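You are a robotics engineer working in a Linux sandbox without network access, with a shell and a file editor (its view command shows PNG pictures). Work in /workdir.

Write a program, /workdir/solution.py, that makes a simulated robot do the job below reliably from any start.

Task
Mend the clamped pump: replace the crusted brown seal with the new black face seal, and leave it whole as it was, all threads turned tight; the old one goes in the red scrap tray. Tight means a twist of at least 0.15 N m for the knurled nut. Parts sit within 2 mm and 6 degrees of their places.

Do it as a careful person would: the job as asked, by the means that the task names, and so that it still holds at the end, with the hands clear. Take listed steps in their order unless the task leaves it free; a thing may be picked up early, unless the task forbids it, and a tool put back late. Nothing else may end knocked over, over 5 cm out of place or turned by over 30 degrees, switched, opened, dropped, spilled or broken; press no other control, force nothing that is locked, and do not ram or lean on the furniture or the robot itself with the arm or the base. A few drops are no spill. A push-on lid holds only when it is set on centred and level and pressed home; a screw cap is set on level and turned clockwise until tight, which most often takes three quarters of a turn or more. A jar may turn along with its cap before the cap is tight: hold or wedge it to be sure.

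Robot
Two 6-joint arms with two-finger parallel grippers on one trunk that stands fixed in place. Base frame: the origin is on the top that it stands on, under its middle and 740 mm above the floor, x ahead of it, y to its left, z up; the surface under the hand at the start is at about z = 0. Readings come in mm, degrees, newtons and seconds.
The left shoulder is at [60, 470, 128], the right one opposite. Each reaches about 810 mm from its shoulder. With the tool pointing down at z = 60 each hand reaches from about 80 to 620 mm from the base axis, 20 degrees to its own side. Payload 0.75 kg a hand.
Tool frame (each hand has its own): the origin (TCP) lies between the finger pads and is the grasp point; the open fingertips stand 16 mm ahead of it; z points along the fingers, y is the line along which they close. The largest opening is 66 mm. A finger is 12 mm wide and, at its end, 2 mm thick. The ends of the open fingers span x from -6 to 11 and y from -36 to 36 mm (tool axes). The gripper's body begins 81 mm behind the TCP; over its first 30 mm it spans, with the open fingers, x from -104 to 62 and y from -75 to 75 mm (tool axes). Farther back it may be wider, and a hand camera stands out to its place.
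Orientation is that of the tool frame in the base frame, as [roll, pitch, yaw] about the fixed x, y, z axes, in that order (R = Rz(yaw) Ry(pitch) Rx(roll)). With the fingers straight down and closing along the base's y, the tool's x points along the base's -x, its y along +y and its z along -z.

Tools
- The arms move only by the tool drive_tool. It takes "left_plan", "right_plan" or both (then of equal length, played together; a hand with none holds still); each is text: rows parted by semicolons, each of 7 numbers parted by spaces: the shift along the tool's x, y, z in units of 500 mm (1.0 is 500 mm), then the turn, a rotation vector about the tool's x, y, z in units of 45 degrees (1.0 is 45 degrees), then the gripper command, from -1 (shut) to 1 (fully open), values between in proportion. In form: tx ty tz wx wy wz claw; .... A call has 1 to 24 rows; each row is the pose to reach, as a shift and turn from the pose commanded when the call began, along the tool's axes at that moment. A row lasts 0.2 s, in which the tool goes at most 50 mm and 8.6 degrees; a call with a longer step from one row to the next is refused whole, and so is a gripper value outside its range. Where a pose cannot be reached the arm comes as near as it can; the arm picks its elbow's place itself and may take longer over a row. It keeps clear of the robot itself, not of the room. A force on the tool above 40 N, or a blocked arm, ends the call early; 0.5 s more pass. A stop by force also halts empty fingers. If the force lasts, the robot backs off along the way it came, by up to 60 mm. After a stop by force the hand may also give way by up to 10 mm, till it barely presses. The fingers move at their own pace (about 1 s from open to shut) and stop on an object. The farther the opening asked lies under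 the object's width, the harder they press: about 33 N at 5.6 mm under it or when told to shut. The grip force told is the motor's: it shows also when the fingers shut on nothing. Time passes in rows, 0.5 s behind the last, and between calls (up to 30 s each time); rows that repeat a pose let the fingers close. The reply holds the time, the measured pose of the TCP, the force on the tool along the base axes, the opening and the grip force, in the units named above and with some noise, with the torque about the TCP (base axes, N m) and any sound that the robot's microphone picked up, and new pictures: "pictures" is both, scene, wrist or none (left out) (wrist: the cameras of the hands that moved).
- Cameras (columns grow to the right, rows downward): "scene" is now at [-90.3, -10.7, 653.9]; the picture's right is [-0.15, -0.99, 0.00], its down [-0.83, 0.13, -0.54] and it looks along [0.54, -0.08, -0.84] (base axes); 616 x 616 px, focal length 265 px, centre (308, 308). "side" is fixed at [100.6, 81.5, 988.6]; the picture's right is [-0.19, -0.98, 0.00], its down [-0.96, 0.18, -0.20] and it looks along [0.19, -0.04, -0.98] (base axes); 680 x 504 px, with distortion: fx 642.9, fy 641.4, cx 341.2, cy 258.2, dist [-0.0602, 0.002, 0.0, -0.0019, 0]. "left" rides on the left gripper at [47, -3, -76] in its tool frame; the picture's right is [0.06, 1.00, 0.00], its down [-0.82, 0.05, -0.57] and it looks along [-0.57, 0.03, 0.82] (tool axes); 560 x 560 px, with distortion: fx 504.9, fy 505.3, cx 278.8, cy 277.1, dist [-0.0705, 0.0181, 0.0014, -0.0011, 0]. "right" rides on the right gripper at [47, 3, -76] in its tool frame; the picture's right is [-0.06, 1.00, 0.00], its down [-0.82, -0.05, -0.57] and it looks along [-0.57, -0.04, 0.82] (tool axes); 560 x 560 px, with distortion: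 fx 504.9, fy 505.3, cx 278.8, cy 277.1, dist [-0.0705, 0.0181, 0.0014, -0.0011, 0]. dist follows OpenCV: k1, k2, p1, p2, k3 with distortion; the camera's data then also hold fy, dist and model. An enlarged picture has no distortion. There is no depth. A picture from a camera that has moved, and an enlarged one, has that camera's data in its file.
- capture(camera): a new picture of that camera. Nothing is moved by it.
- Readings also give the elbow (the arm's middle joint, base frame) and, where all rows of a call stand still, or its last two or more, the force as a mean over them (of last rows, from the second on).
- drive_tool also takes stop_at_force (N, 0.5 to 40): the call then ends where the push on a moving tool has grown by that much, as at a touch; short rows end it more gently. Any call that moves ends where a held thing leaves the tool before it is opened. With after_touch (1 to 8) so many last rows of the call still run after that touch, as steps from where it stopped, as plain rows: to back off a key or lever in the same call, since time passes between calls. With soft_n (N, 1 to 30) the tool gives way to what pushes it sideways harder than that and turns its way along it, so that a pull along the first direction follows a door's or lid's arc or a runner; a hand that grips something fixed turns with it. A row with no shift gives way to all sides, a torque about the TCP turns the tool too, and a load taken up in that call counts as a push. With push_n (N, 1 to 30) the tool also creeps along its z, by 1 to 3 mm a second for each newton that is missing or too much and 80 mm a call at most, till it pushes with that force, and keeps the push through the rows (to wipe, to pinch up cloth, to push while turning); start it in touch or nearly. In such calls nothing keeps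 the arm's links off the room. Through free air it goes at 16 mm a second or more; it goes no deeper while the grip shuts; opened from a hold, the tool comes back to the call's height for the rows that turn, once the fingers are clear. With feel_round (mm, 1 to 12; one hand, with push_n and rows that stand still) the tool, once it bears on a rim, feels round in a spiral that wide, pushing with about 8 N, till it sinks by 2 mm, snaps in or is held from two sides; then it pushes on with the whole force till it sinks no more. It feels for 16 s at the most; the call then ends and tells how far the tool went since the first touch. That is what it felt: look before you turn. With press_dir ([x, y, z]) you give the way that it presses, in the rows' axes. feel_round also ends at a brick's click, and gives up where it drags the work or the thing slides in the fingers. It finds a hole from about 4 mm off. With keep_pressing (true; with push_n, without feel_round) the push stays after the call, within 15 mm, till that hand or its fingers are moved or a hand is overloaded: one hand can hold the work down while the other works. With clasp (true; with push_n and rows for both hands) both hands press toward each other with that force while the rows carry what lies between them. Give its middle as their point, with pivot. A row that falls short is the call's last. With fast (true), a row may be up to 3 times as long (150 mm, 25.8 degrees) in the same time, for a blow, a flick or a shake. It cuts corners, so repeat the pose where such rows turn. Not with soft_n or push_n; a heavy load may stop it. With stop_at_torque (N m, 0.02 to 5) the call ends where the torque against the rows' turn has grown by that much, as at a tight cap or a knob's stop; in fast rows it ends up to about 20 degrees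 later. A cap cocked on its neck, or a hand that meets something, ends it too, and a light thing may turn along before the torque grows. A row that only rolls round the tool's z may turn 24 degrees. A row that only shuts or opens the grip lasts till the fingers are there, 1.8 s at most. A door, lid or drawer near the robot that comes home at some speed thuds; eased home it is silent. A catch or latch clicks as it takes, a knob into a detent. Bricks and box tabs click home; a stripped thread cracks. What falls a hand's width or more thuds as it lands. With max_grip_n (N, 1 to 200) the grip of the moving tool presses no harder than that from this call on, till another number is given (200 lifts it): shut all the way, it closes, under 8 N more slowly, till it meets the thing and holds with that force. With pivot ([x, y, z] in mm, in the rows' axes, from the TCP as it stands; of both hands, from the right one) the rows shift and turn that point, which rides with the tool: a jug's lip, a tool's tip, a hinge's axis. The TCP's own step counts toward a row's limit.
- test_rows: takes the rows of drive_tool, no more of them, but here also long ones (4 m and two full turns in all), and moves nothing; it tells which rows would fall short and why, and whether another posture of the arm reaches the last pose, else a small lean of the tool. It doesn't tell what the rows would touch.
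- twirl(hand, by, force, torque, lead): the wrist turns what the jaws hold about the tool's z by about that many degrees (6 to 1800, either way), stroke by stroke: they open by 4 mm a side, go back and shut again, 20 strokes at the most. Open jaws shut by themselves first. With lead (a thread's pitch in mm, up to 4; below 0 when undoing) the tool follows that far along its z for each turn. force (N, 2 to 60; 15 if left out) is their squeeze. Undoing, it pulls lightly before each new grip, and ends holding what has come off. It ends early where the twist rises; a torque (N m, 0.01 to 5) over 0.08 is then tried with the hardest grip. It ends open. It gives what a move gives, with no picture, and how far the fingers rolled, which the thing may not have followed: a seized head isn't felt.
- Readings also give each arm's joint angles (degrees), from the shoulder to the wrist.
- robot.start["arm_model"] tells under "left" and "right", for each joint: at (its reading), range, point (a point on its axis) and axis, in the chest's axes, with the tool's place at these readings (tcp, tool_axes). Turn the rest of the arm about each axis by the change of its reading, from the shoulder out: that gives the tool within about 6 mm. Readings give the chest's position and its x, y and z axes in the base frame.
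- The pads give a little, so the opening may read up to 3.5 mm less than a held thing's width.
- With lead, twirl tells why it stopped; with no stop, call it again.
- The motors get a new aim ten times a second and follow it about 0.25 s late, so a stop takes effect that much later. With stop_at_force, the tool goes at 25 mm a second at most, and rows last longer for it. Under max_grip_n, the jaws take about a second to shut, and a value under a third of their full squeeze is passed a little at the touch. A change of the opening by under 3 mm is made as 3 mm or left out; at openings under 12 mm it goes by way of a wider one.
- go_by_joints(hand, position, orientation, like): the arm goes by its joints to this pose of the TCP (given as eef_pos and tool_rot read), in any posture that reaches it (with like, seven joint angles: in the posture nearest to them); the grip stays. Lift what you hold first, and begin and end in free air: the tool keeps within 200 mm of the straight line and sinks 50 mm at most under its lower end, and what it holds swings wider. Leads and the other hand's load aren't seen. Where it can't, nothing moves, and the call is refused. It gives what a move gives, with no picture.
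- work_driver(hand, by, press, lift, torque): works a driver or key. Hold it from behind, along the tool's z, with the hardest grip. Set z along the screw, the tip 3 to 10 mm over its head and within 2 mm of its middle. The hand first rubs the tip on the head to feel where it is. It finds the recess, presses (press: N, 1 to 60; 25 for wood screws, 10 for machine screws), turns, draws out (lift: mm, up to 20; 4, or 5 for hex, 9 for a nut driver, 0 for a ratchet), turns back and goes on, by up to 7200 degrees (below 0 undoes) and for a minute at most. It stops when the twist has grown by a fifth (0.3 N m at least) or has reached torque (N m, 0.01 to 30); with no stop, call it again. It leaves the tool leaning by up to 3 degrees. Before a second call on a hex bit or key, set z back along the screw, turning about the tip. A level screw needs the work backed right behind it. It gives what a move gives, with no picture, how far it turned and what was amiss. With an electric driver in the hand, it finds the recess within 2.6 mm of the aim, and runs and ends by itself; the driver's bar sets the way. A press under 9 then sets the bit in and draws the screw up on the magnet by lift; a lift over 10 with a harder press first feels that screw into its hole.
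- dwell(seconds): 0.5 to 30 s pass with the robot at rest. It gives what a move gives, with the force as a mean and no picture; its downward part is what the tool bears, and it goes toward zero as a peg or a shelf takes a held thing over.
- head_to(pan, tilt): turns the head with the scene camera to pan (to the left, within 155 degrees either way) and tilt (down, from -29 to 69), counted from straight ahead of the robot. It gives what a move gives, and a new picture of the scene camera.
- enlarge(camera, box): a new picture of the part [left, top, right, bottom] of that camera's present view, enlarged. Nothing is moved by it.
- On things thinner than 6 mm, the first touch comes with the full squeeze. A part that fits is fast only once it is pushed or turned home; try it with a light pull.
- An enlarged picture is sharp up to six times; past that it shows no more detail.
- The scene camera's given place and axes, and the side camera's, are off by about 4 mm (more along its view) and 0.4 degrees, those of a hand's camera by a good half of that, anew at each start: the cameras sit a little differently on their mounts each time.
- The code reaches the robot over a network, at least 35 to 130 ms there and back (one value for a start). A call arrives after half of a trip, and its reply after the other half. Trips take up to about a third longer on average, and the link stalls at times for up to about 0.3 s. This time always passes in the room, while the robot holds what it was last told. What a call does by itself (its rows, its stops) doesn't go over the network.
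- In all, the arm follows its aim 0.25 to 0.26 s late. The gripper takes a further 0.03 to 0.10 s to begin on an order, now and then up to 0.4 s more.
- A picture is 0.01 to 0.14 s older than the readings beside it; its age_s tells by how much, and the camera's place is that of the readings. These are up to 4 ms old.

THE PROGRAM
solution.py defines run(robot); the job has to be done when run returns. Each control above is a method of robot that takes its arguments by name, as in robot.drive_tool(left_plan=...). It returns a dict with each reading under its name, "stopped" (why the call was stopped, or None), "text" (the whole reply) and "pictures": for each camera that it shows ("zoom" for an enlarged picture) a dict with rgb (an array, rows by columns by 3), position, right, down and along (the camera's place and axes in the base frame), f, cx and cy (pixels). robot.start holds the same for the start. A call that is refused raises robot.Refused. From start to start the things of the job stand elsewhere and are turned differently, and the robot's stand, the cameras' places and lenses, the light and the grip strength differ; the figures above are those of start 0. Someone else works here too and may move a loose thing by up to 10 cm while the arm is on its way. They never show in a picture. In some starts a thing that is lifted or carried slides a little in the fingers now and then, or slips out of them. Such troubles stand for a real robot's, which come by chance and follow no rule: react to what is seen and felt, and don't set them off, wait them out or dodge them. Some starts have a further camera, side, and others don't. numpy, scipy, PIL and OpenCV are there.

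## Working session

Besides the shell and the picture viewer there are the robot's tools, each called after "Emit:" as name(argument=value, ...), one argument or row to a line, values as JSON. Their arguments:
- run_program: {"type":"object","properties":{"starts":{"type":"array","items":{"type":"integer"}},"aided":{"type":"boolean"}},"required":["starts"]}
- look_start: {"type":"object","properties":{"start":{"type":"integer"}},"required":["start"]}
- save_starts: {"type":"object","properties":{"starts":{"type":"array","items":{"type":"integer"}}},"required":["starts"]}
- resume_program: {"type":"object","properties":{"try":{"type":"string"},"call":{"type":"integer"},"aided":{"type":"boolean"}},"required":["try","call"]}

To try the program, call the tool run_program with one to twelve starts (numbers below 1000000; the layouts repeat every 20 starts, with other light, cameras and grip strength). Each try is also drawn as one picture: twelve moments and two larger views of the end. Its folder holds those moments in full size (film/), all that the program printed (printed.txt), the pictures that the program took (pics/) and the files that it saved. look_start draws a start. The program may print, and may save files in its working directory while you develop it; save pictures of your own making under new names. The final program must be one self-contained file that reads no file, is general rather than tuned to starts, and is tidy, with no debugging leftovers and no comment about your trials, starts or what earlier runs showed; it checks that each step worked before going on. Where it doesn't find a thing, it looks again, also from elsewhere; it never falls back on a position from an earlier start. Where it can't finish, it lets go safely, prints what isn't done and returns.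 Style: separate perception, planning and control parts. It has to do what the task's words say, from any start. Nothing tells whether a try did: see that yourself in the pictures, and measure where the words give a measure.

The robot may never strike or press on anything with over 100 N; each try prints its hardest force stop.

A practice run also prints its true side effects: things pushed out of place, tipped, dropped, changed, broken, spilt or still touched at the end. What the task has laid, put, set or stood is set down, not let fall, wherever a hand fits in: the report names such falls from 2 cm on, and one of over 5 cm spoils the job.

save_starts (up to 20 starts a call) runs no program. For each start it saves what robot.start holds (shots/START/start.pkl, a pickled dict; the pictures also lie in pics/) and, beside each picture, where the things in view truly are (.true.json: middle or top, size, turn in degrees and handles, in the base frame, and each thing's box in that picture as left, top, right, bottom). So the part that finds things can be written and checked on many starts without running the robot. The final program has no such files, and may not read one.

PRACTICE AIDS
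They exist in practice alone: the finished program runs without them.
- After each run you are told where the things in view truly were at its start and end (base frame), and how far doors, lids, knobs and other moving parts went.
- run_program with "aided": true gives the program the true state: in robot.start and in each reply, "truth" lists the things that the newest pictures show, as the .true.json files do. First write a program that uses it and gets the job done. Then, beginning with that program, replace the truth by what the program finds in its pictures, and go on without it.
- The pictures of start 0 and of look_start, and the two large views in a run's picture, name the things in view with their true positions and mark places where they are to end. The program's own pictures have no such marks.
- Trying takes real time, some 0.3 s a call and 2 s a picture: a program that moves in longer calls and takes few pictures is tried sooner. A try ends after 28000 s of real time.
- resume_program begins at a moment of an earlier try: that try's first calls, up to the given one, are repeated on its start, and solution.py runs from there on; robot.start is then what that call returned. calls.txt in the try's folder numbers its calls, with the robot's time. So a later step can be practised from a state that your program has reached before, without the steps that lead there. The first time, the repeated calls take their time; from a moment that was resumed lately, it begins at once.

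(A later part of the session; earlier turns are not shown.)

```bash
cd /workdir; python3 -c "
import pickle,json,glob
for i in range(20):
    s=pickle.load(open(f'shots/{i}/start.pkl','rb'))
    print('==',i,list(s['pictures']), s['left_eef_pos'], s['right_eef_pos'], s.get('head pan, tilt'), s['pictures']['scene']['position'])
    seen={}
    for f in glob.glob(f'shots/{i}/pics/*.true.json'):
        d=json.load(open(f))
        if isinstance(d,dict): d=d.get('things',d)
        for t in d:
            t=dict(t); t.pop('box',None)
            seen[json.dumps(t)]=1
    for k in sorted(seen): print('   ',k)
"
```

```text
== 0 ['scene', 'right', 'left', 'side'] [321.8, 148.5, 285.9] [272.8, -99.0, 286.2] [-8.8, 57.2] [-90.3 -10.7 653.9]
    {"name": "black face seal", "centre": [314.0, 114.0, 6.0], "size": [22.0, 22.0, 12.0], "yaw": -96.0, "tilt": 0, "foot_top_z": [0.0, 12.0]}
    {"name": "knurled nut", "centre": [335.0, -46.0, 118.0], "size": [22.0, 22.0, 12.0], "yaw": -90.0, "tilt": 0, "foot_top_z": [112.0, 124.0]}
    {"name": "knurled nut", "centre": [335.0, 46.0, 118.0], "size": [22.0, 22.0, 12.0], "yaw": -90.0, "tilt": 0, "foot_top_z": [112.0, 124.0]}
    {"name": "leaflet", "centre": [580.0, 52.0, 133.0], "size": [420.0, 193.0, 265.0], "yaw": -100.0, "tilt": 0, "foot_top_z": [0.0, 265.0]}
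    {"name": "pump housing", "centre": [322.0, 0.0, 105.0], "size": [110.0, 82.0, 62.0], "yaw": -90.0, "tilt": 0, "foot_top_z": [74.0, 136.0]}
    {"name": "pump impeller", "centre": [335.0, 0.0, 96.0], "size": [38.0, 38.0, 20.0], "yaw": -90.0, "tilt": 0, "foot_top_z": [86.0, 106.0]}
    {"name": "red scrap tray", "centre": [297.0, -130.0, 14.0], "size": [110.0, 90.0, 28.0], "yaw": 158.0, "tilt": 0, "foot_top_z": [0.0, 28.0]}
    {"name": "scrap", "top": [297.0, -130.0, 4.0], "size": [104.0, 84.0], "yaw": 158.0}
== 1 ['scene', 'right', 'left', 'side'] [285.9, 51.0, 285.5] [291.6, -201.1, 287.4] [-6.3, 56.8] [-89.6  -7.8 654.2]
    {"name": "black face seal", "centre": [212.0, 105.0, 6.0], "size": [22.0, 22.0, 12.0], "yaw": -4.0, "tilt": 0, "foot_top_z": [0.0, 12.0]}
    {"name": "knurled nut", "centre": [335.0, -4.0, 118.0], "size": [22.0, 22.0, 12.0], "yaw": -90.0, "tilt": 0, "foot_top_z": [112.0, 124.0]}
    {"name": "knurled nut", "centre": [335.0, -96.0, 118.0], "size": [22.0, 22.0, 12.0], "yaw": -90.0, "tilt": 0, "foot_top_z": [112.0, 124.0]}
    {"name": "leaflet", "centre": [643.0, -59.0, 133.0], "size": [420.0, 193.0, 265.0], "yaw": -98.0, "tilt": 0, "foot_top_z": [0.0, 265.0]}
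    {"name": "pump housing", "centre": [322.0, -50.0, 105.0], "size": [110.0, 82.0, 62.0], "yaw": -90.0, "tilt": 0, "foot_top_z": [74.0, 136.0]}
    {"name": "pump impeller", "centre": [335.0, -50.0, 96.0], "size": [38.0, 38.0, 20.0], "yaw": -90.0, "tilt": 0, "foot_top_z": [86.0, 106.0]}
    {"name": "red scrap tray", "centre": [275.0, -330.0, 14.0], "size": [110.0, 90.0, 28.0], "yaw": -90.0, "tilt": 0, "foot_top_z": [0.0, 28.0]}
    {"name": "scrap", "top": [275.0, -330.0, 4.0], "size": [104.0, 84.0], "yaw": -90.0}
== 2 ['scene', 'right', 'left', 'side'] [284.4, 212.2, 287.3] [300.5, -470.2, 325.8] [0.0, 67.5] [-1.019e+02  1.000e-01  6.423e+02]
    {"name": "black face seal", "centre": [341.0, 260.0, 6.0], "size": [22.0, 22.0, 12.0], "yaw": -65.0, "tilt": 0, "foot_top_z": [0.0, 12.0]}
    {"name": "knurled nut", "centre": [285.0, 146.0, 118.0], "size": [22.0, 22.0, 12.0], "yaw": -90.0, "tilt": 0, "foot_top_z": [112.0, 124.0]}
    {"name": "knurled nut", "centre": [285.0, 54.0, 118.0], "size": [22.0, 22.0, 12.0], "yaw": -90.0, "tilt": 0, "foot_top_z": [112.0, 124.0]}
    {"name": "leaflet", "centre": [536.0, -13.0, 133.0], "size": [420.0, 193.0, 265.0], "yaw": -106.0, "tilt": 0, "foot_top_z": [0.0, 265.0]}
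    {"name": "parts bin", "centre": [575.0, -460.0, 63.0], "size": [150.0, 235.0, 125.0], "yaw": -93.0, "tilt": 0, "foot_top_z": [0.0, 125.0], "handles": [[461.0, -454.0, 65.0]]}
    {"name": "pump housing", "centre": [272.0, 100.0, 105.0], "size": [110.0, 82.0, 62.0], "yaw": -90.0, "tilt": 0, "foot_top_z": [74.0, 136.0]}
    {"name": "pump impeller", "centre": [285.0, 100.0, 96.0], "size": [38.0, 38.0, 20.0], "yaw": -90.0, "tilt": 0, "foot_top_z": [86.0, 106.0]}
    {"name": "red scrap tray", "centre": [225.0, -180.0, 14.0], "size": [110.0, 90.0, 28.0], "yaw": -90.0, "tilt": 0, "foot_top_z": [0.0, 28.0]}
    {"name": "scrap", "top": [225.0, -180.0, 4.0], "size": [104.0, 84.0], "yaw": -90.0}
== 3 ['scene', 'right', 'left', 'side'] [341.4, 323.0, 288.4] [300.4, -470.0, 326.2] [9.9, 56.7] [-90.1  12.2 654.4]
    {"name": "black face seal", "centre": [119.0, 171.0, 6.0], "size": [22.0, 22.0, 12.0], "yaw": 10.0, "tilt": 0, "foot_top_z": [0.0, 12.0]}
    {"name": "knurled nut", "centre": [335.0, 104.0, 118.0], "size": [22.0, 22.0, 12.0], "yaw": -90.0, "tilt": 0, "foot_top_z": [112.0, 124.0]}
    {"name": "knurled nut", "centre": [335.0, 196.0, 118.0], "size": [22.0, 22.0, 12.0], "yaw": -90.0, "tilt": 0, "foot_top_z": [112.0, 124.0]}
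    {"name": "leaflet", "centre": [602.0, 10.0, 133.0], "size": [420.0, 193.0, 265.0], "yaw": -103.0, "tilt": 0, "foot_top_z": [0.0, 265.0]}
    {"name": "parts bin", "centre": [625.0, -410.0, 63.0], "size": [150.0, 235.0, 125.0], "yaw": -93.0, "tilt": 0, "foot_top_z": [0.0, 125.0], "handles": [[511.0, -404.0, 65.0]]}
    {"name": "pump housing", "centre": [322.0, 150.0, 105.0], "size": [110.0, 82.0, 62.0], "yaw": -90.0, "tilt": 0, "foot_top_z": [74.0, 136.0]}
    {"name": "pump impeller", "centre": [335.0, 150.0, 96.0], "size": [38.0, 38.0, 20.0], "yaw": -90.0, "tilt": 0, "foot_top_z": [86.0, 106.0]}
    {"name": "scrap", "top": [275.0, -130.0, 4.0], "size": [104.0, 84.0], "yaw": -90.0}
== 4 ['scene', 'right', 'left', 'side'] [397.0, 469.5, 282.9] [296.9, -193.3, 287.0] [-18.4, 59.6] [-95.7 -21.4 651. ]
    {"name": "black face seal", "centre": [323.0, 94.0, 6.0], "size": [22.0, 22.0, 12.0], "yaw": -141.0, "tilt": 0, "foot_top_z": [0.0, 12.0]}
    {"name": "hose clip", "centre": [575.0, 510.0, 6.0], "size": [42.0, 49.0, 12.0], "yaw": -20.0, "tilt": 0, "foot_top_z": [0.0, 12.0]}
    {"name": "knurled nut", "centre": [285.0, -4.0, 118.0], "size": [22.0, 22.0, 12.0], "yaw": -90.0, "tilt": 0, "foot_top_z": [112.0, 124.0]}
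    {"name": "knurled nut", "centre": [285.0, -96.0, 118.0], "size": [22.0, 22.0, 12.0], "yaw": -90.0, "tilt": 0, "foot_top_z": [112.0, 124.0]}
    {"name": "leaflet", "centre": [536.0, -167.0, 133.0], "size": [420.0, 193.0, 265.0], "yaw": -94.0, "tilt": 0, "foot_top_z": [0.0, 265.0]}
    {"name": "pipe elbow", "centre": [615.0, 370.0, 24.0], "size": [95.0, 94.0, 48.0], "yaw": -60.0, "tilt": 0, "foot_top_z": [0.0, 48.0]}
    {"name": "pump housing", "centre": [272.0, -50.0, 105.0], "size": [110.0, 82.0, 62.0], "yaw": -90.0, "tilt": 0, "foot_top_z": [74.0, 136.0]}
    {"name": "pump impeller", "centre": [285.0, -50.0, 96.0], "size": [38.0, 38.0, 20.0], "yaw": -90.0, "tilt": 0, "foot_top_z": [86.0, 106.0]}
    {"name": "red scrap tray", "centre": [225.0, -330.0, 14.0], "size": [110.0, 90.0, 28.0], "yaw": -90.0, "tilt": 0, "foot_top_z": [0.0, 28.0]}
    {"name": "scrap", "top": [225.0, -330.0, 4.0], "size": [104.0, 84.0], "yaw": -90.0}
== 5 ['scene', 'right', 'left', 'side'] [275.1, 91.8, 285.9] [296.3, -194.6, 327.7] [-12.8, 61.9] [-96.6 -14.4 648.3]
    {"name": "black face seal", "centre": [234.0, 144.0, 6.0], "size": [22.0, 22.0, 12.0], "yaw": 35.0, "tilt": 0, "foot_top_z": [0.0, 12.0]}
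    {"name": "knurled nut", "centre": [185.0, -46.0, 118.0], "size": [22.0, 22.0, 12.0], "yaw": -90.0, "tilt": 0, "foot_top_z": [112.0, 124.0]}
    {"name": "knurled nut", "centre": [185.0, 46.0, 118.0], "size": [22.0, 22.0, 12.0], "yaw": -90.0, "tilt": 0, "foot_top_z": [112.0, 124.0]}
    {"name": "leaflet", "centre": [393.0, -76.0, 133.0], "size": [420.0, 193.0, 265.0], "yaw": -86.0, "tilt": 0, "foot_top_z": [0.0, 265.0]}
    {"name": "pump housing", "centre": [172.0, 0.0, 105.0], "size": [110.0, 82.0, 62.0], "yaw": -90.0, "tilt": 0, "foot_top_z": [74.0, 136.0]}
    {"name": "pump impeller", "centre": [185.0, 0.0, 96.0], "size": [38.0, 38.0, 20.0], "yaw": -90.0, "tilt": 0, "foot_top_z": [86.0, 106.0]}
    {"name": "red scrap tray", "centre": [125.0, -280.0, 14.0], "size": [110.0, 90.0, 28.0], "yaw": -90.0, "tilt": 0, "foot_top_z": [0.0, 28.0]}
    {"name": "scrap", "top": [125.0, -280.0, 4.0], "size": [104.0, 84.0], "yaw": -90.0}
== 6 ['scene', 'right', 'left', 'side'] [318.2, 156.5, 286.5] [280.1, -77.0, 285.6] [-12.0, 65.2] [-100.4  -12.6  644.7]
    {"name": "black face seal", "centre": [118.0, 156.0, 6.0], "size": [22.0, 22.0, 12.0], "yaw": 140.0, "tilt": 0, "foot_top_z": [0.0, 12.0]}
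    {"name": "knurled nut", "centre": [235.0, 4.0, 118.0], "size": [22.0, 22.0, 12.0], "yaw": -90.0, "tilt": 0, "foot_top_z": [112.0, 124.0]}
    {"name": "knurled nut", "centre": [235.0, 96.0, 118.0], "size": [22.0, 22.0, 12.0], "yaw": -90.0, "tilt": 0, "foot_top_z": [112.0, 124.0]}
    {"name": "leaflet", "centre": [483.0, 3.0, 133.0], "size": [420.0, 193.0, 265.0], "yaw": -104.0, "tilt": 0, "foot_top_z": [0.0, 265.0]}
    {"name": "pump housing", "centre": [222.0, 50.0, 105.0], "size": [110.0, 82.0, 62.0], "yaw": -90.0, "tilt": 0, "foot_top_z": [74.0, 136.0]}
    {"name": "pump impeller", "centre": [235.0, 50.0, 96.0], "size": [38.0, 38.0, 20.0], "yaw": -90.0, "tilt": 0, "foot_top_z": [86.0, 106.0]}
    {"name": "red scrap tray", "centre": [175.0, -230.0, 14.0], "size": [110.0, 90.0, 28.0], "yaw": -90.0, "tilt": 0, "foot_top_z": [0.0, 28.0]}
    {"name": "scrap", "top": [175.0, -230.0, 4.0], "size": [104.0, 84.0], "yaw": -90.0}
== 7 ['scene', 'right', 'left', 'side'] [283.5, 61.4, 285.2] [326.3, -262.2, 287.2] [-27.4, 66.3] [-107.1  -27.4  643.5]
    {"name": "black face seal", "centre": [148.0, -68.0, 6.0], "size": [22.0, 22.0, 12.0], "yaw": -89.0, "tilt": 0, "foot_top_z": [0.0, 12.0]}
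    {"name": "knurled nut", "centre": [235.0, -46.0, 118.0], "size": [22.0, 22.0, 12.0], "yaw": -90.0, "tilt": 0, "foot_top_z": [112.0, 124.0]}
    {"name": "knurled nut", "centre": [235.0, 46.0, 118.0], "size": [22.0, 22.0, 12.0], "yaw": -90.0, "tilt": 0, "foot_top_z": [112.0, 124.0]}
    {"name": "leaflet", "centre": [462.0, 97.0, 133.0], "size": [420.0, 193.0, 265.0], "yaw": -79.0, "tilt": 0, "foot_top_z": [0.0, 265.0]}
    {"name": "parts bin", "centre": [525.0, -560.0, 63.0], "size": [150.0, 235.0, 125.0], "yaw": -93.0, "tilt": 0, "foot_top_z": [0.0, 125.0], "handles": [[411.0, -554.0, 65.0]]}
    {"name": "pump housing", "centre": [222.0, 0.0, 105.0], "size": [110.0, 82.0, 62.0], "yaw": -90.0, "tilt": 0, "foot_top_z": [74.0, 136.0]}
    {"name": "pump impeller", "centre": [235.0, 0.0, 96.0], "size": [38.0, 38.0, 20.0], "yaw": -90.0, "tilt": 0, "foot_top_z": [86.0, 106.0]}
    {"name": "red scrap tray", "centre": [175.0, -280.0, 14.0], "size": [110.0, 90.0, 28.0], "yaw": -90.0, "tilt": 0, "foot_top_z": [0.0, 28.0]}
    {"name": "scrap", "top": [175.0, -280.0, 4.0], "size": [104.0, 84.0], "yaw": -90.0}
== 8 ['scene', 'right', 'left', 'side'] [358.2, 479.6, 287.3] [300.4, -469.7, 326.7] [8.7, 52.0] [-85.   11.4 660.5]
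    {"name": "black face seal", "centre": [353.0, 274.0, 6.0], "size": [22.0, 22.0, 12.0], "yaw": -19.0, "tilt": 0, "foot_top_z": [0.0, 12.0]}
    {"name": "hose clip", "centre": [575.0, 710.0, 6.0], "size": [42.0, 49.0, 12.0], "yaw": -20.0, "tilt": 0, "foot_top_z": [0.0, 12.0]}
    {"name": "knurled nut", "centre": [285.0, 104.0, 118.0], "size": [22.0, 22.0, 12.0], "yaw": -90.0, "tilt": 0, "foot_top_z": [112.0, 124.0]}
    {"name": "knurled nut", "centre": [285.0, 196.0, 118.0], "size": [22.0, 22.0, 12.0], "yaw": -90.0, "tilt": 0, "foot_top_z": [112.0, 124.0]}
    {"name": "parts bin", "centre": [575.0, -410.0, 63.0], "size": [150.0, 235.0, 125.0], "yaw": -93.0, "tilt": 0, "foot_top_z": [0.0, 125.0], "handles": [[461.0, -404.0, 65.0]]}
    {"name": "pipe elbow", "centre": [615.0, 570.0, 24.0], "size": [95.0, 94.0, 48.0], "yaw": -60.0, "tilt": 0, "foot_top_z": [0.0, 48.0]}
    {"name": "pump housing", "centre": [272.0, 150.0, 105.0], "size": [110.0, 82.0, 62.0], "yaw": -90.0, "tilt": 0, "foot_top_z": [74.0, 136.0]}
    {"name": "scrap", "top": [225.0, -130.0, 4.0], "size": [104.0, 84.0], "yaw": -90.0}
== 9 ['scene', 'right', 'left', 'side'] [310.1, 281.1, 339.0] [300.4, -470.0, 326.0] [6.2, 63.8] [-97.7   6.8 646.2]
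    {"name": "black face seal", "centre": [113.0, 192.0, 6.0], "size": [22.0, 22.0, 12.0], "yaw": 92.0, "tilt": 0, "foot_top_z": [0.0, 12.0]}
    {"name": "knurled nut", "centre": [335.0, 104.0, 118.0], "size": [22.0, 22.0, 12.0], "yaw": -90.0, "tilt": 0, "foot_top_z": [112.0, 124.0]}
    {"name": "knurled nut", "centre": [335.0, 196.0, 118.0], "size": [22.0, 22.0, 12.0], "yaw": -90.0, "tilt": 0, "foot_top_z": [112.0, 124.0]}
    {"name": "leaflet", "centre": [572.0, 215.0, 133.0], "size": [420.0, 193.0, 265.0], "yaw": -94.0, "tilt": 0, "foot_top_z": [0.0, 265.0]}
    {"name": "parts bin", "centre": [625.0, -410.0, 63.0], "size": [150.0, 235.0, 125.0], "yaw": -93.0, "tilt": 0, "foot_top_z": [0.0, 125.0], "handles": [[511.0, -404.0, 65.0]]}
    {"name": "pump housing", "centre": [322.0, 150.0, 105.0], "size": [110.0, 82.0, 62.0], "yaw": -90.0, "tilt": 0, "foot_top_z": [74.0, 136.0]}
    {"name": "pump impeller", "centre": [335.0, 150.0, 96.0], "size": [38.0, 38.0, 20.0], "yaw": -90.0, "tilt": 0, "foot_top_z": [86.0, 106.0]}
    {"name": "scrap", "top": [275.0, -130.0, 4.0], "size": [104.0, 84.0], "yaw": -90.0}
== 10 ['scene', 'right', 'left', 'side'] [290.5, 36.0, 285.4] [303.3, -182.7, 286.8] [-31.6, 68.8] [-112.1  -29.5  641. ]
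    {"name": "black face seal", "centre": [82.0, 48.0, 6.0], "size": [22.0, 22.0, 12.0], "yaw": -143.0, "tilt": 0, "foot_top_z": [0.0, 12.0]}
    {"name": "knurled nut", "centre": [185.0, -46.0, 118.0], "size": [22.0, 22.0, 12.0], "yaw": -90.0, "tilt": 0, "foot_top_z": [112.0, 124.0]}
    {"name": "knurled nut", "centre": [185.0, 46.0, 118.0], "size": [22.0, 22.0, 12.0], "yaw": -90.0, "tilt": 0, "foot_top_z": [112.0, 124.0]}
    {"name": "leaflet", "centre": [473.0, -41.0, 133.0], "size": [420.0, 193.0, 265.0], "yaw": -86.0, "tilt": 0, "foot_top_z": [0.0, 265.0]}
    {"name": "pump housing", "centre": [172.0, 0.0, 105.0], "size": [110.0, 82.0, 62.0], "yaw": -90.0, "tilt": 0, "foot_top_z": [74.0, 136.0]}
    {"name": "pump impeller", "centre": [185.0, 0.0, 96.0], "size": [38.0, 38.0, 20.0], "yaw": -90.0, "tilt": 0, "foot_top_z": [86.0, 106.0]}
    {"name": "red scrap tray", "centre": [125.0, -280.0, 14.0], "size": [110.0, 90.0, 28.0], "yaw": -90.0, "tilt": 0, "foot_top_z": [0.0, 28.0]}
    {"name": "scrap", "top": [125.0, -280.0, 4.0], "size": [104.0, 84.0], "yaw": -90.0}
== 11 ['scene', 'right', 'left', 'side'] [318.2, 156.0, 286.3] [267.5, -112.7, 286.7] [0.5, 65.8] [-9.98e+01  6.00e-01  6.44e+02]
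    {"name": "black face seal", "centre": [188.0, 148.0, 6.0], "size": [22.0, 22.0, 12.0], "yaw": 140.0, "tilt": 0, "foot_top_z": [0.0, 12.0]}
    {"name": "knurled nut", "centre": [335.0, 4.0, 118.0], "size": [22.0, 22.0, 12.0], "yaw": -90.0, "tilt": 0, "foot_top_z": [112.0, 124.0]}
    {"name": "knurled nut", "centre": [335.0, 96.0, 118.0], "size": [22.0, 22.0, 12.0], "yaw": -90.0, "tilt": 0, "foot_top_z": [112.0, 124.0]}
    {"name": "leaflet", "centre": [511.0, -13.0, 133.0], "size": [420.0, 193.0, 265.0], "yaw": -95.0, "tilt": 0, "foot_top_z": [0.0, 265.0]}
    {"name": "pump housing", "centre": [322.0, 50.0, 105.0], "size": [110.0, 82.0, 62.0], "yaw": -90.0, "tilt": 0, "foot_top_z": [74.0, 136.0]}
    {"name": "pump impeller", "centre": [335.0, 50.0, 96.0], "size": [38.0, 38.0, 20.0], "yaw": -90.0, "tilt": 0, "foot_top_z": [86.0, 106.0]}
    {"name": "red scrap tray", "centre": [275.0, -230.0, 14.0], "size": [110.0, 90.0, 28.0], "yaw": -90.0, "tilt": 0, "foot_top_z": [0.0, 28.0]}
    {"name": "scrap", "top": [275.0, -230.0, 4.0], "size": [104.0, 84.0], "yaw": -90.0}
== 12 ['scene', 'right', 'left', 'side'] [284.4, 58.0, 285.5] [290.2, -203.0, 287.2] [-29.3, 58.3] [-99.7 -33.9 652.5]
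    {"name": "black face seal", "centre": [305.0, -141.0, 6.0], "size": [22.0, 22.0, 12.0], "yaw": -67.0, "tilt": 0, "foot_top_z": [0.0, 12.0]}
    {"name": "knurled nut", "centre": [285.0, -46.0, 118.0], "size": [22.0, 22.0, 12.0], "yaw": -90.0, "tilt": 0, "foot_top_z": [112.0, 124.0]}
    {"name": "knurled nut", "centre": [285.0, 46.0, 118.0], "size": [22.0, 22.0, 12.0], "yaw": -90.0, "tilt": 0, "foot_top_z": [112.0, 124.0]}
    {"name": "leaflet", "centre": [494.0, -20.0, 133.0], "size": [420.0, 193.0, 265.0], "yaw": -104.0, "tilt": 0, "foot_top_z": [0.0, 265.0]}
    {"name": "pump housing", "centre": [272.0, 0.0, 105.0], "size": [110.0, 82.0, 62.0], "yaw": -90.0, "tilt": 0, "foot_top_z": [74.0, 136.0]}
    {"name": "pump impeller", "centre": [285.0, 0.0, 96.0], "size": [38.0, 38.0, 20.0], "yaw": -90.0, "tilt": 0, "foot_top_z": [86.0, 106.0]}
    {"name": "red scrap tray", "centre": [225.0, -280.0, 14.0], "size": [110.0, 90.0, 28.0], "yaw": -90.0, "tilt": 0, "foot_top_z": [0.0, 28.0]}
    {"name": "scrap", "top": [225.0, -280.0, 4.0], "size": [104.0, 84.0], "yaw": -90.0}
== 13 ['scene', 'right', 'left', 'side'] [267.1, 114.2, 286.4] [280.2, -73.9, 286.0] [-5.5, 59.7] [-92.7  -6.4 650.8]
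    {"name": "black face seal", "centre": [344.0, 166.0, 6.0], "size": [22.0, 22.0, 12.0], "yaw": 64.0, "tilt": 0, "foot_top_z": [0.0, 12.0]}
    {"name": "knurled nut", "centre": [285.0, 4.0, 118.0], "size": [22.0, 22.0, 12.0], "yaw": -90.0, "tilt": 0, "foot_top_z": [112.0, 124.0]}
    {"name": "knurled nut", "centre": [285.0, 96.0, 118.0], "size": [22.0, 22.0, 12.0], "yaw": -90.0, "tilt": 0, "foot_top_z": [112.0, 124.0]}
    {"name": "leaflet", "centre": [509.0, 96.0, 133.0], "size": [420.0, 193.0, 265.0], "yaw": -82.0, "tilt": 0, "foot_top_z": [0.0, 265.0]}
    {"name": "pump housing", "centre": [272.0, 50.0, 105.0], "size": [110.0, 82.0, 62.0], "yaw": -90.0, "tilt": 0, "foot_top_z": [74.0, 136.0]}
    {"name": "pump impeller", "centre": [285.0, 50.0, 96.0], "size": [38.0, 38.0, 20.0], "yaw": -90.0, "tilt": 0, "foot_top_z": [86.0, 106.0]}
    {"name": "red scrap tray", "centre": [225.0, -230.0, 14.0], "size": [110.0, 90.0, 28.0], "yaw": -90.0, "tilt": 0, "foot_top_z": [0.0, 28.0]}
    {"name": "scrap", "top": [225.0, -230.0, 4.0], "size": [104.0, 84.0], "yaw": -90.0}
== 14 ['scene', 'right', 'left', 'side'] [325.6, 349.7, 321.6] [300.7, -469.9, 326.5] [-3.7, 67.9] [-102.7   -3.7  641.9]
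    {"name": "black face seal", "centre": [109.0, 224.0, 6.0], "size": [22.0, 22.0, 12.0], "yaw": -74.0, "tilt": 0, "foot_top_z": [0.0, 12.0]}
    {"name": "hose clip", "centre": [425.0, 660.0, 6.0], "size": [42.0, 49.0, 12.0], "yaw": -20.0, "tilt": 0, "foot_top_z": [0.0, 12.0]}
    {"name": "knurled nut", "centre": [135.0, 146.0, 118.0], "size": [22.0, 22.0, 12.0], "yaw": -90.0, "tilt": 0, "foot_top_z": [112.0, 124.0]}
    {"name": "knurled nut", "centre": [135.0, 54.0, 118.0], "size": [22.0, 22.0, 12.0], "yaw": -90.0, "tilt": 0, "foot_top_z": [112.0, 124.0]}
    {"name": "leaflet", "centre": [326.0, 25.0, 133.0], "size": [420.0, 193.0, 265.0], "yaw": -85.0, "tilt": 0, "foot_top_z": [0.0, 265.0]}
    {"name": "parts bin", "centre": [425.0, -460.0, 63.0], "size": [150.0, 235.0, 125.0], "yaw": -93.0, "tilt": 0, "foot_top_z": [0.0, 125.0], "handles": [[311.0, -454.0, 65.0]]}
    {"name": "pipe elbow", "centre": [465.0, 520.0, 24.0], "size": [95.0, 94.0, 48.0], "yaw": -60.0, "tilt": 0, "foot_top_z": [0.0, 48.0]}
    {"name": "pump housing", "centre": [122.0, 100.0, 105.0], "size": [110.0, 82.0, 62.0], "yaw": -90.0, "tilt": 0, "foot_top_z": [74.0, 136.0]}
    {"name": "pump impeller", "centre": [135.0, 100.0, 96.0], "size": [38.0, 38.0, 20.0], "yaw": -90.0, "tilt": 0, "foot_top_z": [86.0, 106.0]}
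    {"name": "scrap", "top": [75.0, -180.0, 4.0], "size": [104.0, 84.0], "yaw": -90.0}
== 15 ['scene', 'right', 'left', 'side'] [286.8, 208.1, 286.8] [284.6, -57.5, 285.7] [4.2, 59.1] [-91.9   5.1 651.5]
    {"name": "black face seal", "centre": [104.0, 173.0, 6.0], "size": [22.0, 22.0, 12.0], "yaw": -73.0, "tilt": 0, "foot_top_z": [0.0, 12.0]}
    {"name": "knurled nut", "centre": [285.0, 146.0, 118.0], "size": [22.0, 22.0, 12.0], "yaw": -90.0, "tilt": 0, "foot_top_z": [112.0, 124.0]}
    {"name": "knurled nut", "centre": [285.0, 54.0, 118.0], "size": [22.0, 22.0, 12.0], "yaw": -90.0, "tilt": 0, "foot_top_z": [112.0, 124.0]}
    {"name": "leaflet", "centre": [463.0, 96.0, 133.0], "size": [420.0, 193.0, 265.0], "yaw": -93.0, "tilt": 0, "foot_top_z": [0.0, 265.0]}
    {"name": "pump housing", "centre": [272.0, 100.0, 105.0], "size": [110.0, 82.0, 62.0], "yaw": -90.0, "tilt": 0, "foot_top_z": [74.0, 136.0]}
    {"name": "pump impeller", "centre": [285.0, 100.0, 96.0], "size": [38.0, 38.0, 20.0], "yaw": -90.0, "tilt": 0, "foot_top_z": [86.0, 106.0]}
    {"name": "red scrap tray", "centre": [225.0, -180.0, 14.0], "size": [110.0, 90.0, 28.0], "yaw": -90.0, "tilt": 0, "foot_top_z": [0.0, 28.0]}
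    {"name": "scrap", "top": [225.0, -180.0, 4.0], "size": [104.0, 84.0], "yaw": -90.0}
== 16 ['scene', 'right', 'left', 'side'] [286.0, 49.9, 285.5] [305.6, -178.8, 286.5] [-32.6, 57.6] [-101.   -37.7  653.4]
    {"name": "black face seal", "centre": [286.0, -15.0, 6.0], "size": [22.0, 22.0, 12.0], "yaw": -123.0, "tilt": 0, "foot_top_z": [0.0, 12.0]}
    {"name": "knurled nut", "centre": [185.0, -46.0, 118.0], "size": [22.0, 22.0, 12.0], "yaw": -90.0, "tilt": 0, "foot_top_z": [112.0, 124.0]}
    {"name": "knurled nut", "centre": [185.0, 46.0, 118.0], "size": [22.0, 22.0, 12.0], "yaw": -90.0, "tilt": 0, "foot_top_z": [112.0, 124.0]}
    {"name": "leaflet", "centre": [459.0, 61.0, 133.0], "size": [420.0, 193.0, 265.0], "yaw": -91.0, "tilt": 0, "foot_top_z": [0.0, 265.0]}
    {"name": "pump housing", "centre": [172.0, 0.0, 105.0], "size": [110.0, 82.0, 62.0], "yaw": -90.0, "tilt": 0, "foot_top_z": [74.0, 136.0]}
    {"name": "pump impeller", "centre": [185.0, 0.0, 96.0], "size": [38.0, 38.0, 20.0], "yaw": -90.0, "tilt": 0, "foot_top_z": [86.0, 106.0]}
    {"name": "red scrap tray", "centre": [125.0, -280.0, 14.0], "size": [110.0, 90.0, 28.0], "yaw": -90.0, "tilt": 0, "foot_top_z": [0.0, 28.0]}
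    {"name": "scrap", "top": [125.0, -280.0, 4.0], "size": [104.0, 84.0], "yaw": -90.0}
== 17 ['scene', 'right', 'left', 'side'] [311.7, 279.6, 287.8] [300.5, -470.1, 326.0] [-0.2, 59.5] [-9.22e+01 -3.00e-01  6.51e+02]
    {"name": "black face seal", "centre": [348.0, 121.0, 6.0], "size": [22.0, 22.0, 12.0], "yaw": 15.0, "tilt": 0, "foot_top_z": [0.0, 12.0]}
    {"name": "knurled nut", "centre": [235.0, 146.0, 118.0], "size": [22.0, 22.0, 12.0], "yaw": -90.0, "tilt": 0, "foot_top_z": [112.0, 124.0]}
    {"name": "knurled nut", "centre": [235.0, 54.0, 118.0], "size": [22.0, 22.0, 12.0], "yaw": -90.0, "tilt": 0, "foot_top_z": [112.0, 124.0]}
    {"name": "leaflet", "centre": [525.0, 94.0, 133.0], "size": [420.0, 193.0, 265.0], "yaw": -93.0, "tilt": 0, "foot_top_z": [0.0, 265.0]}
    {"name": "parts bin", "centre": [525.0, -460.0, 63.0], "size": [150.0, 235.0, 125.0], "yaw": -93.0, "tilt": 0, "foot_top_z": [0.0, 125.0], "handles": [[411.0, -454.0, 65.0]]}
    {"name": "pipe elbow", "centre": [565.0, 520.0, 24.0], "size": [95.0, 94.0, 48.0], "yaw": -60.0, "tilt": 0, "foot_top_z": [0.0, 48.0]}
    {"name": "pump housing", "centre": [222.0, 100.0, 105.0], "size": [110.0, 82.0, 62.0], "yaw": -90.0, "tilt": 0, "foot_top_z": [74.0, 136.0]}
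    {"name": "pump impeller", "centre": [235.0, 100.0, 96.0], "size": [38.0, 38.0, 20.0], "yaw": -90.0, "tilt": 0, "foot_top_z": [86.0, 106.0]}
    {"name": "red scrap tray", "centre": [175.0, -180.0, 14.0], "size": [110.0, 90.0, 28.0], "yaw": -90.0, "tilt": 0, "foot_top_z": [0.0, 28.0]}
    {"name": "scrap", "top": [175.0, -180.0, 4.0], "size": [104.0, 84.0], "yaw": -90.0}
== 18 ['scene', 'right', 'left', 'side'] [397.2, 469.4, 283.9] [365.3, -356.5, 288.1] [-29.2, 68.8] [-110.8  -27.5  641. ]
    {"name": "black face seal", "centre": [218.0, 16.0, 6.0], "size": [22.0, 22.0, 12.0], "yaw": -13.0, "tilt": 0, "foot_top_z": [0.0, 12.0]}
    {"name": "hose clip", "centre": [425.0, 510.0, 6.0], "size": [42.0, 49.0, 12.0], "yaw": -20.0, "tilt": 0, "foot_top_z": [0.0, 12.0]}
    {"name": "knurled nut", "centre": [135.0, -4.0, 118.0], "size": [22.0, 22.0, 12.0], "yaw": -90.0, "tilt": 0, "foot_top_z": [112.0, 124.0]}
    {"name": "knurled nut", "centre": [135.0, -96.0, 118.0], "size": [22.0, 22.0, 12.0], "yaw": -90.0, "tilt": 0, "foot_top_z": [112.0, 124.0]}
    {"name": "leaflet", "centre": [379.0, -15.0, 133.0], "size": [420.0, 193.0, 265.0], "yaw": -95.0, "tilt": 0, "foot_top_z": [0.0, 265.0]}
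    {"name": "parts bin", "centre": [425.0, -610.0, 63.0], "size": [150.0, 235.0, 125.0], "yaw": -93.0, "tilt": 0, "foot_top_z": [0.0, 125.0], "handles": [[311.0, -604.0, 65.0]]}
    {"name": "pipe elbow", "centre": [465.0, 370.0, 24.0], "size": [95.0, 94.0, 48.0], "yaw": -60.0, "tilt": 0, "foot_top_z": [0.0, 48.0]}
    {"name": "pump housing", "centre": [122.0, -50.0, 105.0], "size": [110.0, 82.0, 62.0], "yaw": -90.0, "tilt": 0, "foot_top_z": [74.0, 136.0]}
    {"name": "pump impeller", "centre": [135.0, -50.0, 96.0], "size": [38.0, 38.0, 20.0], "yaw": -90.0, "tilt": 0, "foot_top_z": [86.0, 106.0]}
    {"name": "red scrap tray", "centre": [128.0, -195.0, 14.0], "size": [110.0, 90.0, 28.0], "yaw": -86.0, "tilt": 0, "foot_top_z": [0.0, 28.0]}
    {"name": "scrap", "top": [128.0, -195.0, 4.0], "size": [104.0, 84.0], "yaw": -86.0}
== 19 ['scene', 'right', 'left', 'side'] [325.0, 263.5, 287.4] [300.1, -470.3, 326.3] [-2.9, 59.2] [-92.   -3.5 651.4]
    {"name": "black face seal", "centre": [91.0, 53.0, 6.0], "size": [22.0, 22.0, 12.0], "yaw": -13.0, "tilt": 0, "foot_top_z": [0.0, 12.0]}
    {"name": "knurled nut", "centre": [185.0, 146.0, 118.0], "size": [22.0, 22.0, 12.0], "yaw": -90.0, "tilt": 0, "foot_top_z": [112.0, 124.0]}
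    {"name": "knurled nut", "centre": [185.0, 54.0, 118.0], "size": [22.0, 22.0, 12.0], "yaw": -90.0, "tilt": 0, "foot_top_z": [112.0, 124.0]}
    {"name": "leaflet", "centre": [428.0, 68.0, 133.0], "size": [420.0, 193.0, 265.0], "yaw": -86.0, "tilt": 0, "foot_top_z": [0.0, 265.0]}
    {"name": "parts bin", "centre": [475.0, -460.0, 63.0], "size": [150.0, 235.0, 125.0], "yaw": -93.0, "tilt": 0, "foot_top_z": [0.0, 125.0], "handles": [[361.0, -454.0, 65.0]]}
    {"name": "pipe elbow", "centre": [515.0, 520.0, 24.0], "size": [95.0, 94.0, 48.0], "yaw": -60.0, "tilt": 0, "foot_top_z": [0.0, 48.0]}
    {"name": "pump housing", "centre": [172.0, 100.0, 105.0], "size": [110.0, 82.0, 62.0], "yaw": -90.0, "tilt": 0, "foot_top_z": [74.0, 136.0]}
    {"name": "pump impeller", "centre": [185.0, 100.0, 96.0], "size": [38.0, 38.0, 20.0], "yaw": -90.0, "tilt": 0, "foot_top_z": [86.0, 106.0]}
    {"name": "scrap", "top": [125.0, -180.0, 4.0], "size": [104.0, 84.0], "yaw": -90.0}
```

```bash
cd /workdir; mkdir -p v; python3 -c "
import pickle,numpy as np,cv2
ims=[]
for i in [1,2,5,7,10,14,16,18,19]:
    s=pickle.load(open(f'shots/{i}/start.pkl','rb'))
    im=s['pictures']['scene']['rgb'][:,:,::-1].copy()
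    cv2.putText(im,str(i),(10,30),0,1,(0,255,255),2)
    ims.append(im)
cv2.imwrite('v/m.jpg',np.vstack([np.hstack(ims[k*3:k*3+3]) for k in range(3)]))
"
cat > solution.py <<'EOF'
import numpy as np
def run(robot):
    r = robot.head_to(pan=0, tilt=40)
    print(r['text'])
    r = robot.enlarge(camera='side', box=[135,0,455,160])
    r = robot.enlarge(camera='side', box=[300,160,430,290])
    r = robot.enlarge(camera='right', box=[300,30,560,250])
    r = robot.enlarge(camera='right', box=[200,250,560,560])
    r = robot.enlarge(camera='left', box=[0,200,440,560])
    r = robot.drive_tool(left_plan=';'.join(f'0 {0.08*(i+1)} 0 0 0 0 1' for i in range(6)), right_plan=';'.join(f'0 {-0.08*(i+1)} 0 0 0 0 1' for i in range(6)), pictures='both')
    print(r['text'])
    r = robot.enlarge(camera='scene', box=[230,270,400,440])
    r = robot.enlarge(camera='side', box=[135,0,455,160])
    print(r['text'])
    print(dir(robot))
EOF
```

```text
(no output)
```

View /workdir/v/m.jpg

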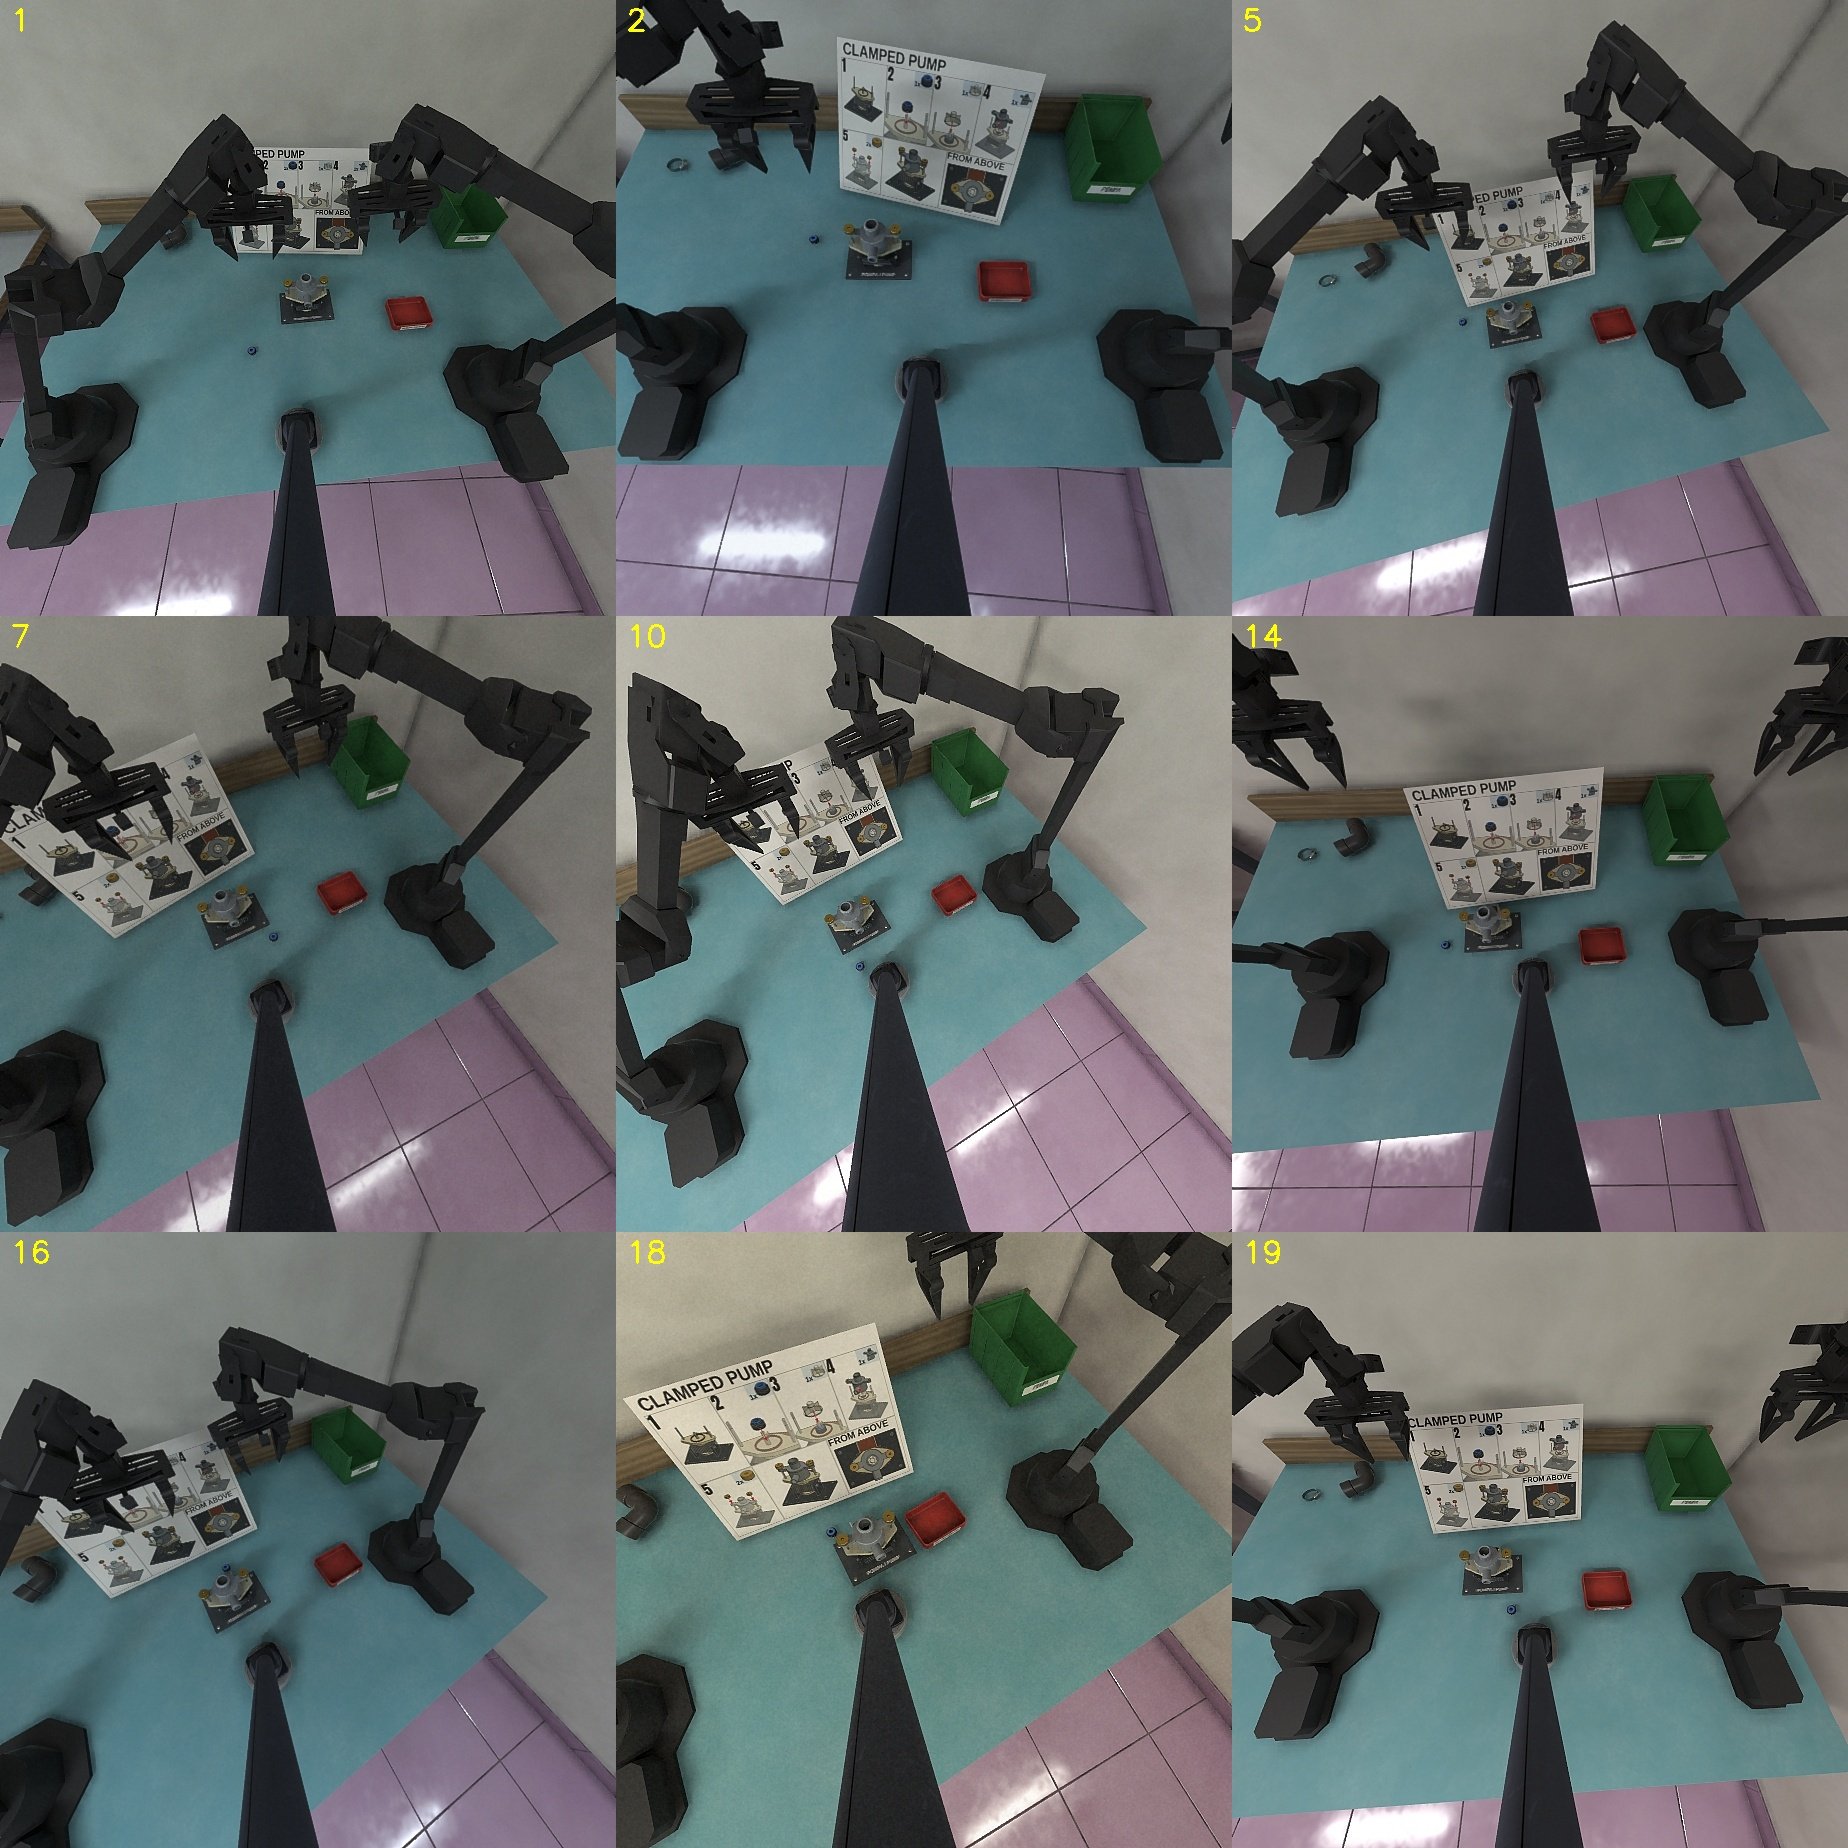

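Emit:
run_program(
  starts=[0],
  aided=true,
)

```text
start 0: the program ran to its end; ended at 4 s after 9 calls; force stops 0; side effects: none; picture: runs/002_start0/film.png
truly, at the start (base frame, mm): black face seal middle [314.0, 114.0, 6.0], turned -96.0 degrees; pump housing middle [322.0, 0.0, 105.0], turned -90.0 degrees; pump impeller middle [335.0, 0.0, 96.0], turned -90.0 degrees; knurled nut middle [335.0, 46.0, 118.0], turned -90.0 degrees; knurled nut middle [335.0, -46.0, 118.0], turned -90.0 degrees; scrap top [297.0, -130.0, 4.0], turned 158.0 degrees; red scrap tray middle [297.0, -130.0, 14.0], turned 158.0 degrees; leaflet middle [580.0, 52.0, 133.0], turned -100.0 degrees
truly, at the end (base frame, mm): black face seal middle [314.0, 114.0, 6.0], turned -96.0 degrees; pump housing middle [322.0, 0.0, 105.0], turned -90.0 degrees; pump impeller middle [335.0, 0.0, 96.0], turned -90.0 degrees; knurled nut middle [335.0, 46.0, 118.0], turned -90.0 degrees; knurled nut middle [335.0, -46.0, 118.0], turned -90.0 degrees; scrap top [297.0, -130.0, 4.0], turned 158.0 degrees; red scrap tray middle [297.0, -130.0, 14.0], turned 158.0 degrees; pipe elbow middle [665.0, 420.0, 24.0], turned -60.0 degrees; hose clip middle [625.0, 560.0, 6.0], turned -20.0 degrees
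clock: 1.3
left_eef_pos: [321.8, 148.5, 285.8]
left_tool_rot: [179.4, -0.4, 179.9]
left_force: [2.3, -3.2, 3.2]
left_wrist_torque: [0.21, 0.16, 0.01]
left_gripper_width: 65.9
left_grasp_force: 0.1
left_joint angles: [50.8, 13.5, 0.0, 61.1, 0.0, 106.1, 50.7]
left_elbow: [141.1, 370.9, 406.2]
right_eef_pos: [272.9, -99.0, 286.1]
right_tool_rot: [-179.4, -0.3, -180.0]
right_force: [2.5, 2.2, 2.0]
right_wrist_torque: [0.04, 0.05, 0.03]
right_gripper_width: 65.9
right_grasp_force: 0.0
right_joint angles: [60.2, 16.7, 0.0, 56.3, 0.0, 107.7, 60.1]
right_elbow: [130.9, -346.1, 398.0]
chest position: [-0.1, -0.2, 128.0]
chest axes: [[1.0, 0.0, 0.0], [0.0, 1.0, 0.0], [0.0, 0.0, 1.0]]
head pan, tilt: [0.0, 40.0]
clock: 3.4
left_eef_pos: [326.0, 385.8, 288.9]
left_tool_rot: [-179.9, -0.5, 179.9]
left_force: [8.2, -1.9, 5.3]
left_wrist_torque: [-0.04, -0.29, 0.04]
left_gripper_width: 65.9
left_grasp_force: 0.0
left_joint angles: [17.4, -13.9, 0.0, 93.3, 0.2, 101.1, 17.2]
left_elbow: [46.0, 473.8, 434.0]
right_eef_pos: [277.5, -335.4, 288.1]
right_tool_rot: [-179.7, -0.5, -179.9]
right_force: [7.0, 4.6, 4.8]
right_wrist_torque: [0.13, -0.3, -0.02]
right_gripper_width: 65.9
right_grasp_force: 0.0
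right_joint angles: [31.7, -18.1, 0.0, 97.3, 0.1, 101.4, 31.6]
right_elbow: [29.0, -489.1, 432.1]
left joints allow a turn about the tool's z of: [190.0, -150.0]
right joints allow a turn about the tool's z of: [140.0, -200.0]
chest position: [-0.1, -0.2, 128.0]
chest axes: [[1.0, 0.0, 0.0], [0.0, 1.0, 0.0], [0.0, 0.0, 1.0]]
head pan, tilt: [0.0, 40.0]
2.10 times; it has an f, cx and cy of its own
['Refused', '__class__', '__delattr__', '__dict__', '__dir__', '__doc__', '__eq__', '__firstlineno__', '__format__', '__ge__', '__getattr__', '__getattribute__', '__getstate__', '__gt__', '__hash__', '__init__', '__init_subclass__', '__le__', '__lt__', '__module__', '__ne__', '__new__', '__reduce__', '__reduce_ex__', '__repr__', '__setattr__', '__sizeof__', '__static_attributes__', '__str__', '__subclasshook__', '__weakref__', '_answer', '_n', 'start']
```

```bash
cd /workdir; ls runs/002_start0 runs/002_start0/*/; cat runs/002_start0/calls.txt
```

```text
runs/002_start0:
calls.txt
film
film.png
pics
printed.txt
solution.py

runs/002_start0/film/:
00_0s.png
01_0s.png
02_1s.png
03_1s.png
04_1s.png
05_1s.png
06_3s.png
07_3s.png
08_3s.png
09_3s.png
10_4s.png
11_4s.png

runs/002_start0/pics/:
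000_left.json
000_left.png
000_right.json
000_right.png
000_scene.json
000_scene.png
000_side.json
000_side.png
001_scene.json
001_scene.png
002_zoom.json
002_zoom.png
003_zoom.json
003_zoom.png
004_zoom.json
004_zoom.png
005_zoom.json
005_zoom.png
006_zoom.json
006_zoom.png
007_left.json
007_left.png
007_right.json
007_right.png
007_scene.json
007_scene.png
008_zoom.json
008_zoom.png
009_zoom.json
009_zoom.png
1 1.3 s head_to
2 1.3 s enlarge
3 1.4 s enlarge
4 1.5 s enlarge
5 1.6 s enlarge
6 1.6 s enlarge
7 3.4 s drive_tool
8 3.5 s enlarge
9 3.6 s enlarge
```

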